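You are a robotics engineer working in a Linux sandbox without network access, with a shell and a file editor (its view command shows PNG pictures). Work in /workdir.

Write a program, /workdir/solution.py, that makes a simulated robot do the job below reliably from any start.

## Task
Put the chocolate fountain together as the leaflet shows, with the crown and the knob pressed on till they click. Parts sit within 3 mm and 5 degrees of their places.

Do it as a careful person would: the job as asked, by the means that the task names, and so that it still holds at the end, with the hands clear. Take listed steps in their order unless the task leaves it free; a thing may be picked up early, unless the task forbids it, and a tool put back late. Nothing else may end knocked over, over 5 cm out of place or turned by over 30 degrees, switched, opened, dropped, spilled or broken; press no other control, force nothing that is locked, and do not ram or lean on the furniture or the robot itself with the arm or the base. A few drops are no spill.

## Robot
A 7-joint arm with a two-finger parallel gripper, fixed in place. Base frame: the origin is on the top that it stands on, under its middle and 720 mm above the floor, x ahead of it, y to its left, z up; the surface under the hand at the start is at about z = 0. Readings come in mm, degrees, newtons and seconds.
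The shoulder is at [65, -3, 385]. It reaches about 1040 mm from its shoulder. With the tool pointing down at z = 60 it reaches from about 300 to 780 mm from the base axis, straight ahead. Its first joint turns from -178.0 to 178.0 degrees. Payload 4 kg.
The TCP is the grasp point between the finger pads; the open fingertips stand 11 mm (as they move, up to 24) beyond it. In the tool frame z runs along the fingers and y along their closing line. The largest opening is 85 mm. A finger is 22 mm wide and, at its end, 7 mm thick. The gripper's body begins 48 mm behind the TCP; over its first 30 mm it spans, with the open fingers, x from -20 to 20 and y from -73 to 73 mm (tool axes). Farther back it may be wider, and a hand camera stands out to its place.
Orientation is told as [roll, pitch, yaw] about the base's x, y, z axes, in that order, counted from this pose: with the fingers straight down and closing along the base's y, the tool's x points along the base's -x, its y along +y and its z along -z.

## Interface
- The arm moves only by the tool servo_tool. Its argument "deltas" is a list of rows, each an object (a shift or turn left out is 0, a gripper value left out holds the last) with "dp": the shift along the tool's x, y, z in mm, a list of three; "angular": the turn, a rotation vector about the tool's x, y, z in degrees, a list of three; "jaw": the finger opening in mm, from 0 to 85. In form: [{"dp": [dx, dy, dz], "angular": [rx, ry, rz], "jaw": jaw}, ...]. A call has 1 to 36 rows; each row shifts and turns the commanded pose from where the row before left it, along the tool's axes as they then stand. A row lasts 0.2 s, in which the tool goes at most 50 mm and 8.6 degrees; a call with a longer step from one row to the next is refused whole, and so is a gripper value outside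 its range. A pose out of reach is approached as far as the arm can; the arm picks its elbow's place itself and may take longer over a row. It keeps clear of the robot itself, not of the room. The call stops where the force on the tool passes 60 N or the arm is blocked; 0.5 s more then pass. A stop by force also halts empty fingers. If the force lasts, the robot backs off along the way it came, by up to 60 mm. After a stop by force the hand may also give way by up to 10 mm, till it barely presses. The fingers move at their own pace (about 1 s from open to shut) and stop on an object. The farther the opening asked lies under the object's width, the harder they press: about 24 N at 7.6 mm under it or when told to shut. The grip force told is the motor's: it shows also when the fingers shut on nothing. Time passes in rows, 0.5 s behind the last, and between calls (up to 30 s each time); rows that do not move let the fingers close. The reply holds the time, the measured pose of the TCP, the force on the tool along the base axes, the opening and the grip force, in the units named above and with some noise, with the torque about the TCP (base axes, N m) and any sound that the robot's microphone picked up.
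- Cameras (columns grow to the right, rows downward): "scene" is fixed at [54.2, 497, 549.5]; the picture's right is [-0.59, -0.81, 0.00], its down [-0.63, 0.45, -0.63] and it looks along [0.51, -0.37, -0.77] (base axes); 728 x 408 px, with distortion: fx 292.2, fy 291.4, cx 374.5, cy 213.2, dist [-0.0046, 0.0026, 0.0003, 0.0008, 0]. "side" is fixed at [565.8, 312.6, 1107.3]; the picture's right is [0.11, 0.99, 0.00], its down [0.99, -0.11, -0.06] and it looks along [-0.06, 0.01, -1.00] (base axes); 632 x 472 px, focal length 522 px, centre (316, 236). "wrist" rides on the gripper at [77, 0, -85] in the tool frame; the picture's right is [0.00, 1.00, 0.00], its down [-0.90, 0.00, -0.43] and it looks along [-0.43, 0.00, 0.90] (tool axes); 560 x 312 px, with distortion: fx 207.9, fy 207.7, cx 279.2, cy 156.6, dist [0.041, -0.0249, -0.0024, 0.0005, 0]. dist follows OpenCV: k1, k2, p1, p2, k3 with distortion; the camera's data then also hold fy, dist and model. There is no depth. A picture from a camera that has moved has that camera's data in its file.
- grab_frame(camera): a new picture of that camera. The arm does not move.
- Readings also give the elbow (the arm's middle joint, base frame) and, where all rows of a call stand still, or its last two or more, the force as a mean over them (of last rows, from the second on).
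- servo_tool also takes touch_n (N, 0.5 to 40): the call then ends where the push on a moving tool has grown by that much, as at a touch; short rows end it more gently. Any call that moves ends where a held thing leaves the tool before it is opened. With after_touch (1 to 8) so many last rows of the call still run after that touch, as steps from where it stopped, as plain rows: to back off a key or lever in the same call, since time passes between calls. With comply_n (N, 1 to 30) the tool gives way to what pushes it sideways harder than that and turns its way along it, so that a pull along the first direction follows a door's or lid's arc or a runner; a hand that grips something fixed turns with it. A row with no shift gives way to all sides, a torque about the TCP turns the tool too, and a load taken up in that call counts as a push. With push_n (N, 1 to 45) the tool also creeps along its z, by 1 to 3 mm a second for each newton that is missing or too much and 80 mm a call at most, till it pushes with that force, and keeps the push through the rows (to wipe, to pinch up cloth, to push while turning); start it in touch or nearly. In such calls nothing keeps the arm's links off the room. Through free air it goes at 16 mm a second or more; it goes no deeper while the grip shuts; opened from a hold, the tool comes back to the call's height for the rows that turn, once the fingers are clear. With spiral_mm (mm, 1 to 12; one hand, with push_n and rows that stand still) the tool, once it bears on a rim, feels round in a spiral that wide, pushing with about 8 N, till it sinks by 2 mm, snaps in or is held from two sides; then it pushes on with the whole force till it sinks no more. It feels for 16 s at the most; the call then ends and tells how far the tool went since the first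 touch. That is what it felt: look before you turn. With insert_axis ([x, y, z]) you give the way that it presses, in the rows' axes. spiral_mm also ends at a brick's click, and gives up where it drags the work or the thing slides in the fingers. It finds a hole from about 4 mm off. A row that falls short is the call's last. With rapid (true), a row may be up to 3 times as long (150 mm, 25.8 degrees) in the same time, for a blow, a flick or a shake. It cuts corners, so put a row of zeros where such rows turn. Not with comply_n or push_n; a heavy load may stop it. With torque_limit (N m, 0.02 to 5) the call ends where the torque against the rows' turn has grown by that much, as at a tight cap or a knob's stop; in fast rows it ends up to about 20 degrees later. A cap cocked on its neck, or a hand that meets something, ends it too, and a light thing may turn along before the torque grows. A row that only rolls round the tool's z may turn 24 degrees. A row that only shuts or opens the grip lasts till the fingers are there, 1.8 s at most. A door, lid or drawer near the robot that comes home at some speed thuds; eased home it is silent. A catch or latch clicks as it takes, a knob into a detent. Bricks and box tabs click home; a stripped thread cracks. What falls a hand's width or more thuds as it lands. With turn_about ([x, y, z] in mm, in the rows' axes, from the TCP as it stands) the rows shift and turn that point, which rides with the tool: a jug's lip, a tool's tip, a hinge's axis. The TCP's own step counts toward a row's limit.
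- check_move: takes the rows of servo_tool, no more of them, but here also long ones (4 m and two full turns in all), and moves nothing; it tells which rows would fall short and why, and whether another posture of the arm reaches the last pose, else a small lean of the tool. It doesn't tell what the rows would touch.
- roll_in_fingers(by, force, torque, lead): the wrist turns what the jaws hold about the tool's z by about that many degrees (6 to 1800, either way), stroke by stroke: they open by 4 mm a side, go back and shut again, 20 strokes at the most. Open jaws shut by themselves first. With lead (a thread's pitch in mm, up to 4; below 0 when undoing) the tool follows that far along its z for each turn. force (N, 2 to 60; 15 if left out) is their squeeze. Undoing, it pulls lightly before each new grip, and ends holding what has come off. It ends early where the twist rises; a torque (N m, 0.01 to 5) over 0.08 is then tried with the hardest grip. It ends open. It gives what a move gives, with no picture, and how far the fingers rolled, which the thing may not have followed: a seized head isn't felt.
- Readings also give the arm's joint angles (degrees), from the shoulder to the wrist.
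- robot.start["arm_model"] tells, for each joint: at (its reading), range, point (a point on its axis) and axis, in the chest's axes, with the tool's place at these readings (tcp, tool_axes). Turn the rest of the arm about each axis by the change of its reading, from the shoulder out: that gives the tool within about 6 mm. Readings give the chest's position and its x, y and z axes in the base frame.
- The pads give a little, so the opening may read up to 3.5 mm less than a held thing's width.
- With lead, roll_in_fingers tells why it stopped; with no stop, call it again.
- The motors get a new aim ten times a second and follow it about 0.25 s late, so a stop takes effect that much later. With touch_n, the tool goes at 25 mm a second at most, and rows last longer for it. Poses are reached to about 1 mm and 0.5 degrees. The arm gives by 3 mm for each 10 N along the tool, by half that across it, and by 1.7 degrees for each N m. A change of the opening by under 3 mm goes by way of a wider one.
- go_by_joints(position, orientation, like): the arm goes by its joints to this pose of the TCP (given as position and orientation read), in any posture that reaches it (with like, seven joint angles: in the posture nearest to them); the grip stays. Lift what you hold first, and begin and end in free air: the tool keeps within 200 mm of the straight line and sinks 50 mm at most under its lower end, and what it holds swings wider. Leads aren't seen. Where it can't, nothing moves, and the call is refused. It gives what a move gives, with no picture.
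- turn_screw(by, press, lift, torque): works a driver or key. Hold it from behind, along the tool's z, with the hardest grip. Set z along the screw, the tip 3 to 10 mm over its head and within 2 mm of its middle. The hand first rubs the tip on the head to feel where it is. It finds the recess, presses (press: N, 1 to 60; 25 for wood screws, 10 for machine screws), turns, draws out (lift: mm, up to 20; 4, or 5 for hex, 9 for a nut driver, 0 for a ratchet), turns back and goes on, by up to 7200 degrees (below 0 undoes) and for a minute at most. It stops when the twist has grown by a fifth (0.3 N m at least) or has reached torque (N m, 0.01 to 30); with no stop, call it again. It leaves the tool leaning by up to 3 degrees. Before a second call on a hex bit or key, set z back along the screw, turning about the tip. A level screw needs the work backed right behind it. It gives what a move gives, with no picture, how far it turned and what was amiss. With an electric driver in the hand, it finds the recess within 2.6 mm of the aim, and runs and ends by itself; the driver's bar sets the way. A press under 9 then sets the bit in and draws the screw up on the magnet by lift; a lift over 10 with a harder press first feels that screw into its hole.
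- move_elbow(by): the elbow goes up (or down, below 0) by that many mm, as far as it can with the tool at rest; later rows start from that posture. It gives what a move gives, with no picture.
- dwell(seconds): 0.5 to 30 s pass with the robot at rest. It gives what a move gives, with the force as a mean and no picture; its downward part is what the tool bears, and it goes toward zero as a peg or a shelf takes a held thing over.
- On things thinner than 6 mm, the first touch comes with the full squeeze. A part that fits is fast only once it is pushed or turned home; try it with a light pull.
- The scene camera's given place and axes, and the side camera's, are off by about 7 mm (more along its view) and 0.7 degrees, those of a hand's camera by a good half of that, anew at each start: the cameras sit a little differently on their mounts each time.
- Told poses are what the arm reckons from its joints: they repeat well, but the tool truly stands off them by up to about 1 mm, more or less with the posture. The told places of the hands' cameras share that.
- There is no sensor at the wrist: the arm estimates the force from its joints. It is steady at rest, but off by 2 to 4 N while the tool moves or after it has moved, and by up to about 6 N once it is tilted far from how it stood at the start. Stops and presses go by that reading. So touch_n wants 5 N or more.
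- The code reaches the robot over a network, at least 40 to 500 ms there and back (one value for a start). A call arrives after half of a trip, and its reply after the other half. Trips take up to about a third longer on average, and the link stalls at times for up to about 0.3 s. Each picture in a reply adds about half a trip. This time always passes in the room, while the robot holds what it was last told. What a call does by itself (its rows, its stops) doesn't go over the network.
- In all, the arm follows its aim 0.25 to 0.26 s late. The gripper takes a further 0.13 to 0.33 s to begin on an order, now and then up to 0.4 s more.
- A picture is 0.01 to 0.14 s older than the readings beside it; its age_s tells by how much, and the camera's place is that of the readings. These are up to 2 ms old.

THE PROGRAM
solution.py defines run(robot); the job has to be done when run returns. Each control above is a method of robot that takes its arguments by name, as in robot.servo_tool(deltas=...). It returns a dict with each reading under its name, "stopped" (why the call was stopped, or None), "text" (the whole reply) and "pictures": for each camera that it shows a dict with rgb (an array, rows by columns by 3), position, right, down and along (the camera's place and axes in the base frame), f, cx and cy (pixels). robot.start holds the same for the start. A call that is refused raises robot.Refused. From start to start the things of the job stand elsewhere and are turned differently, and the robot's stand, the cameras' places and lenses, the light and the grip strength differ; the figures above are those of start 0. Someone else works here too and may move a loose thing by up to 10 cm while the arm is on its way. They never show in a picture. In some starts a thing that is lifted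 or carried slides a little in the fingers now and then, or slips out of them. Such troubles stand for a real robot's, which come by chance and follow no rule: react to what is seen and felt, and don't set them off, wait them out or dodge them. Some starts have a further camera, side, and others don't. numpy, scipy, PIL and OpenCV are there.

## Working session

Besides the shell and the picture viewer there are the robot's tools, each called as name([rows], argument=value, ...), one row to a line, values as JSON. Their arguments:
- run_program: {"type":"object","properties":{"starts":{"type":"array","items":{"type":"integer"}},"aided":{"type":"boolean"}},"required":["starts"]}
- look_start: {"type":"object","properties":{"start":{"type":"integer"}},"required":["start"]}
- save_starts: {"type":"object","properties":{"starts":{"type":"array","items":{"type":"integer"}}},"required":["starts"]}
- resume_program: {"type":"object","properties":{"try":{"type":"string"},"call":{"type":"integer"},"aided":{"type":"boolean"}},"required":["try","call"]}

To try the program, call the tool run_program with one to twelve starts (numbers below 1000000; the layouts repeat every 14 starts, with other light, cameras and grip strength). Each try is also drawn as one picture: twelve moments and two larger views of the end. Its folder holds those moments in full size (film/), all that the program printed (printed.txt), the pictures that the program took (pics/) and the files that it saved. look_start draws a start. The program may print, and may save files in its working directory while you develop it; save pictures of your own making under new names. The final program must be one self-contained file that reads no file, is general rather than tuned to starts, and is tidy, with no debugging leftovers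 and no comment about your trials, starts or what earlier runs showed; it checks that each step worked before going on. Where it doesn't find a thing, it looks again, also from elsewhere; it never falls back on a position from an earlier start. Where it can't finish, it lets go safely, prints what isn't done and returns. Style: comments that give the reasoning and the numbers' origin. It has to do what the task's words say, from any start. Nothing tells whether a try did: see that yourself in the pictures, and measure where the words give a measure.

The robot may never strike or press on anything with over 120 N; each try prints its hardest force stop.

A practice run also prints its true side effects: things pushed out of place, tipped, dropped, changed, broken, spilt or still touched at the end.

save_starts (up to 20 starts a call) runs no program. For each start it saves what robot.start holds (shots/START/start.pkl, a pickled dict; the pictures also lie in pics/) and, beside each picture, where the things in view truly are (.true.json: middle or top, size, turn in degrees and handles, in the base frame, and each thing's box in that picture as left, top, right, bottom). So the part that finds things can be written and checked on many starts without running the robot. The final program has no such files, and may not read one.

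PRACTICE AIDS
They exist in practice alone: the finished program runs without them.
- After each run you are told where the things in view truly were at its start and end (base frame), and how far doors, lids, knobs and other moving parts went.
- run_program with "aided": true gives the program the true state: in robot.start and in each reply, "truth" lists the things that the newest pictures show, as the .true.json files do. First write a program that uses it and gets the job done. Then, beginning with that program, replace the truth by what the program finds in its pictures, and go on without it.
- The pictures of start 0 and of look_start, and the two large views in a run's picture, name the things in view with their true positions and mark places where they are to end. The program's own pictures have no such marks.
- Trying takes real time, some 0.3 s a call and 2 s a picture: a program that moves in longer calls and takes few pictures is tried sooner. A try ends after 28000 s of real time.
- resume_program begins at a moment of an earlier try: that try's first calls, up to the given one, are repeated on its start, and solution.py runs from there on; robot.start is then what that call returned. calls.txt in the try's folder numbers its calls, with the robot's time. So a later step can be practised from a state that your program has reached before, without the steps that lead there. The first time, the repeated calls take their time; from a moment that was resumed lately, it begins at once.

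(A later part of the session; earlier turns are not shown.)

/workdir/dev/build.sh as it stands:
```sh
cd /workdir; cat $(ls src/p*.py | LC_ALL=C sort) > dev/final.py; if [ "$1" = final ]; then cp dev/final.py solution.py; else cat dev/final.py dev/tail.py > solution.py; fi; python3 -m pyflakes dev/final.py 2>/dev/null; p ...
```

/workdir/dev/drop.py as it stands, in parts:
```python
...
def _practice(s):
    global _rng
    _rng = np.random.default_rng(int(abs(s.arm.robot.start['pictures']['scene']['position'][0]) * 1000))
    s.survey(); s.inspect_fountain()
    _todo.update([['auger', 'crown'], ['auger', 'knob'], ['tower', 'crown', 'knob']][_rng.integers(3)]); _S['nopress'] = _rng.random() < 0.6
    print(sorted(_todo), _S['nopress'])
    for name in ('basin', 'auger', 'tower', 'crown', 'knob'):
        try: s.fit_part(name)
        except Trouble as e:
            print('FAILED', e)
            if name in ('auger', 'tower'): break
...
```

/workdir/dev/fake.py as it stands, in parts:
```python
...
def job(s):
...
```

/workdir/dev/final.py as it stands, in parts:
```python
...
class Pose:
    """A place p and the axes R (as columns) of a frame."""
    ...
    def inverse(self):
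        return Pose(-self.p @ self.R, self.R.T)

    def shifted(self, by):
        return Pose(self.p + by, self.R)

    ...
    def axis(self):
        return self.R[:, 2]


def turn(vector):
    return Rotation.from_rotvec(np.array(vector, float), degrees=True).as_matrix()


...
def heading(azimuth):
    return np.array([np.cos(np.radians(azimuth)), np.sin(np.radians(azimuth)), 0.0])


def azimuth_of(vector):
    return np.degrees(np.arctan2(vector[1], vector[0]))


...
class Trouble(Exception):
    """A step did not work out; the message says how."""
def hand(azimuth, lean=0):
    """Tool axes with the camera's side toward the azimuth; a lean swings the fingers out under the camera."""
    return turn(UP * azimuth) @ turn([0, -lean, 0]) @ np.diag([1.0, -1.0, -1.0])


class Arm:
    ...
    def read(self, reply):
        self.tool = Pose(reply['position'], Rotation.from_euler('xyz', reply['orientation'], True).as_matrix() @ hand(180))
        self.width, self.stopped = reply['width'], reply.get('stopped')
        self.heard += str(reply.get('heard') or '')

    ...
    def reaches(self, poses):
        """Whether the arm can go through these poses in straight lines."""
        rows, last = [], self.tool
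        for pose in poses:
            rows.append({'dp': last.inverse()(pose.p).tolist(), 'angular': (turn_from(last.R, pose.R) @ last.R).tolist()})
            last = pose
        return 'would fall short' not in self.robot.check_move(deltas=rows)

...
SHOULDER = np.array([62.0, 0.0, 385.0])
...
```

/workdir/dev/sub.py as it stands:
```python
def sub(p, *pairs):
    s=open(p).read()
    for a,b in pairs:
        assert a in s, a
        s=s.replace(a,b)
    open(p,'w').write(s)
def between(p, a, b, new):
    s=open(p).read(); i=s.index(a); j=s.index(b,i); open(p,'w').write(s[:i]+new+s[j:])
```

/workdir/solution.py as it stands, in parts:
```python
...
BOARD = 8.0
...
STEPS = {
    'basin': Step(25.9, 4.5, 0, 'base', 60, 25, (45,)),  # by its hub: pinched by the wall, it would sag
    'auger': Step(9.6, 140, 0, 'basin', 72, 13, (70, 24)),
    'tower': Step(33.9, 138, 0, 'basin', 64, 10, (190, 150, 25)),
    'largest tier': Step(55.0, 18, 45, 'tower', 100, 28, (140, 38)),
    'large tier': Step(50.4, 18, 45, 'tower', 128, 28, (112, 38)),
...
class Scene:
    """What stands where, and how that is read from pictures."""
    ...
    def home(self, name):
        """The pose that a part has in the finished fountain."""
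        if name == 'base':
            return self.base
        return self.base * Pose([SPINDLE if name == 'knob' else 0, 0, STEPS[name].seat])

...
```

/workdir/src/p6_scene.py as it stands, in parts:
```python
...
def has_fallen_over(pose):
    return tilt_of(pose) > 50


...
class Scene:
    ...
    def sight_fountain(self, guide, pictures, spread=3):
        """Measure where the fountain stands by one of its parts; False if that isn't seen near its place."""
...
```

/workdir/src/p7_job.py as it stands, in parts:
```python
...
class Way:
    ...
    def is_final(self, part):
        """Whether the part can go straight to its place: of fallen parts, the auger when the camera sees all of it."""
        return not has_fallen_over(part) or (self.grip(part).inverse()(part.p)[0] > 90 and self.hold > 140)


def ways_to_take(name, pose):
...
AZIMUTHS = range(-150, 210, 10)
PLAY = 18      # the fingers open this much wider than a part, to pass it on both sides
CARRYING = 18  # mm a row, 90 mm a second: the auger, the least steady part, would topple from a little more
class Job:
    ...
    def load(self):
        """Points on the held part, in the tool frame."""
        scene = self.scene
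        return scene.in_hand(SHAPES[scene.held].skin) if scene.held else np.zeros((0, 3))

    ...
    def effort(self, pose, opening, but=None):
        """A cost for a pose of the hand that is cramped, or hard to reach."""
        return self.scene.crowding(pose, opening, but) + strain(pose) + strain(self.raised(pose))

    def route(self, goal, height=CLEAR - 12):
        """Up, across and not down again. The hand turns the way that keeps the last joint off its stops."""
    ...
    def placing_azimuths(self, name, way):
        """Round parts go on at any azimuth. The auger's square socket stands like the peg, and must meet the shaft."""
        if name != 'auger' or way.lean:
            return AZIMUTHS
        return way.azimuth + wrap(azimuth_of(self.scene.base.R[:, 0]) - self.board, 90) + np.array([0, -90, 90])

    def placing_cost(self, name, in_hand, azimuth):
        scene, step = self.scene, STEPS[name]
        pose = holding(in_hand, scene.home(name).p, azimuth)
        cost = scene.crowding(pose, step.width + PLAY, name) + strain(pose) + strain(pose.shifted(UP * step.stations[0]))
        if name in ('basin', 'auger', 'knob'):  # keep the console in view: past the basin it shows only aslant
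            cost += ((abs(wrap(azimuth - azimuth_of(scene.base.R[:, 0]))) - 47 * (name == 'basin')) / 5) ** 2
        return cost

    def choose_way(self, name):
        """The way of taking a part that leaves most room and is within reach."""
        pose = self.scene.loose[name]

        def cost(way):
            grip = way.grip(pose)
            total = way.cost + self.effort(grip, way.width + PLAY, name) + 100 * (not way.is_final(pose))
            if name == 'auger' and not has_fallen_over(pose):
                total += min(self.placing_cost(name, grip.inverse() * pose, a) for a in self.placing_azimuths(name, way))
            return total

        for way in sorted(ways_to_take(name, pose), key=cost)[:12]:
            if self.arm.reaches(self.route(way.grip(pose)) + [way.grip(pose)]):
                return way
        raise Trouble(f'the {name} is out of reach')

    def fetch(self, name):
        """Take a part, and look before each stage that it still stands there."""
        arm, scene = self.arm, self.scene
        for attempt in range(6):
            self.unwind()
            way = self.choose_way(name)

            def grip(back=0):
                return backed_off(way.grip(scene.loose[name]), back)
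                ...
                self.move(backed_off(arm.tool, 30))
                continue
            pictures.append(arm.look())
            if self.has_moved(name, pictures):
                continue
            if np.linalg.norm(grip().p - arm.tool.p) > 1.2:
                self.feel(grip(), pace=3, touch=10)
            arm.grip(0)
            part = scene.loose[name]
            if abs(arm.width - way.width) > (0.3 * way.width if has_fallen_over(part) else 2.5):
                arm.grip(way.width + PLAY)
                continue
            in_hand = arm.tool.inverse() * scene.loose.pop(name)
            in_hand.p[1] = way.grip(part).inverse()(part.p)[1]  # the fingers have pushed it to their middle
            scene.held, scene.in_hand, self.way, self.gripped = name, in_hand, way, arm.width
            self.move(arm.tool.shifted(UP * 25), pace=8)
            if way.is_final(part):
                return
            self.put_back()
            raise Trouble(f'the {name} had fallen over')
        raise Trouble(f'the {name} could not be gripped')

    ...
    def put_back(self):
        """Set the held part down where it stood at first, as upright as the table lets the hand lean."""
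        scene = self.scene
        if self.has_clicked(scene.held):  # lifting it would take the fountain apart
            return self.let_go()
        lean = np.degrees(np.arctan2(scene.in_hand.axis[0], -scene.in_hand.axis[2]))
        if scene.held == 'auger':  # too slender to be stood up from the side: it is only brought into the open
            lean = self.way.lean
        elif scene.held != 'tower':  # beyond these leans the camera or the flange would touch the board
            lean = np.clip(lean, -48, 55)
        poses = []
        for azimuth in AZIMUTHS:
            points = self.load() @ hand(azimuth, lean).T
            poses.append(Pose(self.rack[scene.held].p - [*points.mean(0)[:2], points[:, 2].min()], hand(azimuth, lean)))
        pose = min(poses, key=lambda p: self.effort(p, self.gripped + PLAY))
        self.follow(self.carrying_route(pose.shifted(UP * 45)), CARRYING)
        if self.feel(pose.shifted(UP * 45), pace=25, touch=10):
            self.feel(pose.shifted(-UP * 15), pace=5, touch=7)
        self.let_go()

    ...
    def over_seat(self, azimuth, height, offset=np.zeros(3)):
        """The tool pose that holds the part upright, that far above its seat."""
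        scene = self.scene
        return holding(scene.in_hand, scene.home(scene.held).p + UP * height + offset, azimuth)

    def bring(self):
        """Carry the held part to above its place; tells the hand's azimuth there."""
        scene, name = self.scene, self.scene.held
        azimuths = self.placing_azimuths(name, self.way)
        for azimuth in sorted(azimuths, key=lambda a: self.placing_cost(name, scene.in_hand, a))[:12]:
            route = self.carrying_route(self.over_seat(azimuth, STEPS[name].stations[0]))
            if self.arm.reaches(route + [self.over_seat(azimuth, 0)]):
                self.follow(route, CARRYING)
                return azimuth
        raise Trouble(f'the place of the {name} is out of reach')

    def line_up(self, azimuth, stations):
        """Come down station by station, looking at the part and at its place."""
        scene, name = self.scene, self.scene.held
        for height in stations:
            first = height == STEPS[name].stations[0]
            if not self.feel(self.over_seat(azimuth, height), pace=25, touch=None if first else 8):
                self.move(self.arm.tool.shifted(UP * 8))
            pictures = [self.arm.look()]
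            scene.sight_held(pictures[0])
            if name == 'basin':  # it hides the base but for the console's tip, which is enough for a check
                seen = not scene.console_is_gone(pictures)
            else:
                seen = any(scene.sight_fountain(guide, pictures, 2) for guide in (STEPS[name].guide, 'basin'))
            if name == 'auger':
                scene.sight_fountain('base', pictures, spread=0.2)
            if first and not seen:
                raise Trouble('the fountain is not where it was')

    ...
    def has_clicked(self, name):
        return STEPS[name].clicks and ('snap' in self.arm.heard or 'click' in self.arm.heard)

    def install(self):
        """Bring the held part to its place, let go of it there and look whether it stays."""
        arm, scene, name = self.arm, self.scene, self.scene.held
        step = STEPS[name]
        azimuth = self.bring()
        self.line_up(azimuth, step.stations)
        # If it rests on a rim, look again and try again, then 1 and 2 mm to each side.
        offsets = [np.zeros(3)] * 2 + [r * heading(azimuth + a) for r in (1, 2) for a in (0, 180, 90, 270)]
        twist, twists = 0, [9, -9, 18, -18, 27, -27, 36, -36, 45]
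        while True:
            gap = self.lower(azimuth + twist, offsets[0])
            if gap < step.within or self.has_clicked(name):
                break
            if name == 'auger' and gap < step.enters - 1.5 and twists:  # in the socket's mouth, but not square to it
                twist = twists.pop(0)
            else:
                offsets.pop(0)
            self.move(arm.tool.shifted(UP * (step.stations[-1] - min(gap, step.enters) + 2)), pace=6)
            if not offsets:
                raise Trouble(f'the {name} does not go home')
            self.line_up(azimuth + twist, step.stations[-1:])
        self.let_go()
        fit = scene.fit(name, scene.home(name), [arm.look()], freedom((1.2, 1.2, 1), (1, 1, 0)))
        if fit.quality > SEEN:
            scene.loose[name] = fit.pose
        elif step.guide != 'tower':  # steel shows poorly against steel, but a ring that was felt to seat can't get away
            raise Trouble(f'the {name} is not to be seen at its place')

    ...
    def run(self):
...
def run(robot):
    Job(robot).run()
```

```bash
cd /workdir; cat > /tmp/e.py <<'E'
exec(open('dev/sub.py').read())
between('src/p7_job.py','    def choose_way','    def fetch','''    def taking_cost(self, name, way, pose):
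        grip = way.grip(pose)
        cost = way.cost + self.effort(grip, way.width + PLAY, name) + 100 * (not way.is_final(pose))
        if name == 'auger' and not has_fallen_over(pose):
            cost += min(self.placing_cost(name, grip.inverse() * pose, a) for a in self.placing_azimuths(name, way))
        return cost

    def choose_way(self, name):
        """The way of taking a part that leaves most room and is within reach."""
        pose = self.scene.loose[name]
        for way in sorted(ways_to_take(name, pose), key=lambda way: self.taking_cost(name, way, pose))[:12]:
            if self.arm.reaches(self.route(way.grip(pose)) + [way.grip(pose)]):
                return way
        raise Trouble(f'the {name} is out of reach')

''')
sub('src/p7_job.py',
('''            part = scene.loose[name]
            if abs(arm.width - way.width) > (0.3 * way.width if has_fallen_over(part) else 2.5):
''','''            part, as_planned = scene.loose[name], abs(arm.width - way.width) < 2.5
            # Any firm hold will do to bring a fallen part into the open.
            if not (as_planned or has_fallen_over(part) and arm.width > 0.7 * way.width):
'''),
("            if way.is_final(part):\n                return\n","            if as_planned and way.is_final(part):\n                return\n"),
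('''        scene = self.scene
        if self.has_clicked(scene.held):  # lifting''','''        scene, name = self.scene, self.scene.held
        if self.has_clicked(name):  # lifting'''),
("        if scene.held == 'auger':  # too slender","        if name == 'auger':  # too slender"),
("        elif scene.held != 'tower':  # beyond","        elif name != 'tower':  # beyond"),
("self.rack[scene.held].p","self.rack[name].p"),
('''        pose = min(poses, key=lambda p: self.effort(p, self.gripped + PLAY))
''','''
        def cost(pose):
            part = pose * scene.in_hand
            ways = ways_to_take(name, part) if has_fallen_over(part) else ()  # lay it ready for the next grip
            return self.effort(pose, self.gripped + PLAY) + min((self.taking_cost(name, w, part) for w in ways), default=0)

        pose = min(poses, key=cost)
'''),
('''        if name in ('basin', 'auger', 'knob'):  # keep''','''        if name in ('basin', 'auger', 'knob') and pose.axis[2] < -0.9:  # keep'''),
('''            if self.arm.reaches(route + [self.over_seat(azimuth, 0)]):
''','''            ends = [self.over_seat(azimuth + twist, 0) for twist in ((0, 45, 0, -36) if name == 'auger' else (0,))]
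            if self.arm.reaches(route + ends):
'''),
('''            if name == 'auger':
                scene.sight_fountain('base', pictures, spread=0.2)
''','''            if name == 'auger':
                scene.sight_fountain('base', pictures, spread=0.2)
                seen |= self.way.lean != 0  # holding it from the side, the hand looks past the fountain
'''))
E
python3 /tmp/e.py; bash dev/build.sh
cat > /tmp/a.py <<'E'
exec(open('/workdir/dev/fake.py').read().split("if __name__")[0])
for s in (0,3,6,9):
    j=job(s); c=j.scene; c.built=['basin']; del c.loose['basin']; c.loose.pop('auger')
    for az in (10,100,190,280):
        part=Pose([400,150,20],turn(90*heading(az+90))); part=part.shifted(-part.axis*82)
        c.loose['auger']=part; c.held=None
        ws=sorted(ways_to_take('auger',part),key=lambda w:j.taking_cost('auger',w,part)); w=ws[0]
        out=f'{s} top{azimuth_of(part.axis):.0f} way az{w.azimuth:.0f} lean{w.lean} hold{w.hold} c{j.taking_cost("auger",w,part):.0f} final {w.is_final(part)}'
        c.held='auger'; c.in_hand=w.grip(part).inverse()*c.loose.pop('auger'); j.way=w; j.gripped=w.width
        if not w.is_final(part):
            poses=[]
            for azimuth in AZIMUTHS:
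                points = j.load() @ hand(azimuth, w.lean).T
                poses.append(Pose(j.rack['auger'].p - [*points.mean(0)[:2], points[:, 2].min()], hand(azimuth, w.lean)))
            def cost(pose):
                p=pose*c.in_hand
                return j.effort(pose,j.gripped+PLAY)+min(j.taking_cost('auger',x,p) for x in ways_to_take('auger',p))
            pose=min(poses,key=cost); part=pose*c.in_hand
            w=min(ways_to_take('auger',part),key=lambda w:j.taking_cost('auger',w,part))
            out+=f' | laid top{azimuth_of(part.axis):.0f} e{j.effort(pose,28):.0f} way az{w.azimuth:.0f} lean{w.lean} c{j.taking_cost("auger",w,part):.0f} final {w.is_final(part)}'
            c.in_hand=w.grip(part).inverse()*part
        A=sorted(AZIMUTHS,key=lambda a:j.placing_cost('auger',c.in_hand,a))[:12]
        print(out,'| place',[(a,round(j.placing_cost('auger',c.in_hand,a))) for a in (A[0],A[5],A[11])],'bearing',round(azimuth_of(c.base.p-SHOULDER)))
E
python3 /tmp/a.py
```

```text
1374 dev/final.py
0 top10 way az10 lean-25 hold148 c110 final False | laid top-110 e20 way az70 lean20 c59 final True | place [(0, 3), (-30, 7), (120, 28)] bearing 50
0 top100 way az100 lean-25 hold7 c124 final False | laid top-100 e31 way az80 lean20 c74 final True | place [(0, 3), (-30, 7), (120, 28)] bearing 50
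0 top-170 way az10 lean20 hold7 c131 final False | laid top-110 e14 way az70 lean20 c59 final True | place [(0, 3), (-30, 7), (120, 28)] bearing 50
0 top-80 way az100 lean20 hold148 c73 final True | place [(0, 3), (-30, 7), (120, 28)] bearing 50
3 top10 way az10 lean-25 hold7 c110 final False | laid top10 e0 way az10 lean-25 c110 final False | place [(80, 1549), (130, 1693), (-70, 2495)] bearing 48
3 top100 way az100 lean-25 hold7 c124 final False | laid top10 e0 way az10 lean-25 c110 final False | place [(80, 1549), (130, 1693), (-70, 2495)] bearing 48
3 top-170 way az10 lean20 hold7 c709 final False | laid top-110 e15 way az70 lean20 c60 final True | place [(-20, 6), (-60, 16), (140, 102)] bearing 48
3 top-80 way az100 lean20 hold148 c73 final True | place [(-20, 6), (-60, 16), (140, 102)] bearing 48
6 top10 way az10 lean-25 hold7 c110 final False | laid top-100 e30 way az80 lean20 c78 final True | place [(-20, 7), (-70, 23), (150, 204)] bearing 52
6 top100 way az100 lean-25 hold7 c124 final False | laid top-100 e30 way az80 lean20 c78 final True | place [(-20, 7), (-70, 23), (150, 204)] bearing 52
6 top-170 way az10 lean20 hold7 c164 final False | laid top-110 e14 way az70 lean20 c60 final True | place [(-20, 7), (-70, 23), (150, 204)] bearing 52
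6 top-80 way az100 lean20 hold148 c73 final True | place [(-20, 7), (-70, 23), (150, 204)] bearing 52
9 top10 way az10 lean-25 hold7 c110 final False | laid top10 e0 way az10 lean-25 c110 final False | place [(90, 1558), (80, 1833), (-80, 2814)] bearing 49
9 top100 way az100 lean-25 hold7 c124 final False | laid top10 e0 way az10 lean-25 c110 final False | place [(90, 1558), (80, 1833), (-80, 2814)] bearing 49
9 top-170 way az10 lean20 hold7 c338 final False | laid top-110 e14 way az70 lean20 c69 final True | place [(0, 3), (-30, 7), (-80, 22)] bearing 49
9 top-80 way az100 lean20 hold148 c73 final True | place [(0, 3), (-30, 7), (-80, 22)] bearing 49
```

```bash
cd /workdir; cat > /tmp/e.py <<'E'
exec(open('dev/sub.py').read())
sub('src/p7_job.py',
("100 * (not way.is_final(pose))","300 * (not way.is_final(pose))"),
("key=lambda a: self.placing_cost(name, scene.in_hand, a))[:12]:","key=lambda a: self.placing_cost(name, scene.in_hand, a))[:18]:"),
('''            ends = [self.over_seat(azimuth + twist, 0) for twist in ((0, 45, 0, -36) if name == 'auger' else (0,))]
''','''            twists = (0, max(TWISTS), min(TWISTS)) if name == 'auger' else (0,)
            ends = [self.over_seat(azimuth + twist, 0) for twist in twists]
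'''),
("        twist, twists = 0, [9, -9, 18, -18, 27, -27, 36, -36, 45]\n","        twist, twists = 0, list(TWISTS)\n"),
("PLAY = 18 ","TWISTS = (9, -9, 18, -18, 27, -27, 36, -36, 45)  # a quarter turn in steps of the square socket's play\nPLAY = 18 "))
E
python3 /tmp/e.py; bash dev/build.sh; python3 /tmp/a.py | cut -c1-130
cat > dev/slip.py <<'E'


# ---- practice: open the fingers over the seat, as if the part had slipped there
_rng = None; _todo = {}; _held0 = Scene.sight_held
def _sh(c, picture):
    _held0(c, picture)
    name = c.held; s = _S['job']
    if name in _todo:
        _todo[name] -= 1
        if _todo[name] < 0:
            del _todo[name]
            c.loose[name], c.held = Pose([*(s.arm.tool * c.in_hand).p[:2], BOARD]), None
            s.arm.grip(s.gripped + PLAY); s.arm.robot.dwell(seconds=1)
            raise Trouble('let go at %.0f' % ((s.arm.tool * c.in_hand).p[2] - c.home(name).p[2]))
_run0 = Job.run
def _practice(s):
    global _rng
    _rng = np.random.default_rng(int(abs(s.arm.robot.start['pictures']['scene']['position'][0]) * 1000))
    for n in STEPS:
        if _rng.random() < (0.25 if n in ('auger', 'basin', 'tower') else 0.5): _todo[n] = _rng.integers(len(STEPS[n].stations))
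    print(_todo)
    _run0(s)
Scene.sight_held = _sh; Job.run = _practice
E
python3 - <<'E'
s=open('/workdir/dev/drop.py').read()
s=s.replace("[['auger', 'crown'], ['auger', 'knob'], ['tower', 'crown', 'knob']][_rng.integers(3)]","[['auger', 'knob'], ['auger', 'knob'], ['auger', 'crown']][_rng.integers(3)]")
open('/workdir/dev/drop.py','w').write(s)
E
cat > dev/mix.sh <<'E'
cd /workdir; bash dev/build.sh
python3 - <<'P'
import textwrap
a=open('dev/drop.py').read(); b=open('dev/slip.py').read()
s=open('solution.py').read()
s+="\n_run1 = run\ndef run(robot):\n    k = int(abs(robot.start['pictures']['scene']['position'][1]) * 1000) % 2\n    print('practice', ['drop', 'slip'][k])\n    exec([%r, %r][k], globals())\n    _run1(robot)\n".replace('% 2','%% 2')%(a,b)
open('solution.py','w').write(s)
P
E
bash dev/mix.sh; tail -c 300 solution.py; python3 -c "import ast;ast.parse(open('/workdir/solution.py').read())"
```

```text
1376 dev/final.py
0 top10 way az10 lean-25 hold148 c310 final False | laid top-110 e20 way az70 lean20 c59 final True | place [(0, 3), (-30, 7), (12
0 top100 way az100 lean-25 hold7 c324 final False | laid top-100 e31 way az80 lean20 c74 final True | place [(0, 3), (-30, 7), (12
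0 top-170 way az10 lean20 hold7 c331 final False | laid top-110 e14 way az70 lean20 c59 final True | place [(0, 3), (-30, 7), (120
0 top-80 way az100 lean20 hold148 c73 final True | place [(0, 3), (-30, 7), (120, 28)] bearing 50
3 top10 way az10 lean-25 hold7 c310 final False | laid top120 e31 way az300 lean20 c79 final True | place [(-20, 6), (-60, 16), (1
3 top100 way az100 lean-25 hold7 c324 final False | laid top120 e31 way az300 lean20 c79 final True | place [(-20, 6), (-60, 16), 
3 top-170 way az10 lean20 hold148 c843 final True | place [(-20, 6), (-60, 16), (140, 102)] bearing 48
3 top-80 way az100 lean20 hold148 c73 final True | place [(-20, 6), (-60, 16), (140, 102)] bearing 48
6 top10 way az10 lean-25 hold7 c310 final False | laid top-100 e30 way az80 lean20 c78 final True | place [(-20, 7), (-70, 23), (1
6 top100 way az100 lean-25 hold7 c324 final False | laid top-100 e30 way az80 lean20 c78 final True | place [(-20, 7), (-70, 23), 
6 top-170 way az10 lean20 hold7 c364 final False | laid top-110 e14 way az70 lean20 c60 final True | place [(-20, 7), (-70, 23), (
6 top-80 way az100 lean20 hold148 c73 final True | place [(-20, 7), (-70, 23), (150, 204)] bearing 52
9 top10 way az10 lean-25 hold7 c310 final False | laid top-100 e30 way az80 lean20 c80 final True | place [(0, 3), (-30, 7), (-80,
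9 top100 way az100 lean-25 hold7 c324 final False | laid top-100 e30 way az80 lean20 c80 final True | place [(0, 3), (-30, 7), (-8
9 top-170 way az10 lean20 hold7 c538 final False | laid top-110 e14 way az70 lean20 c69 final True | place [(0, 3), (-30, 7), (-80
9 top-80 way az100 lean20 hold148 c73 final True | place [(0, 3), (-30, 7), (-80, 22)] bearing 49
1376 dev/final.py
]['scene']['position'][0]) * 1000))\n    for n in STEPS:\n        if _rng.random() < (0.25 if n in ('auger', 'basin', 'tower') else 0.5): _todo[n] = _rng.integers(len(STEPS[n].stations))\n    print(_todo)\n    _run0(s)\nScene.sight_held = _sh; Job.run = _practice\n"][k], globals())
    _run1(robot)
```

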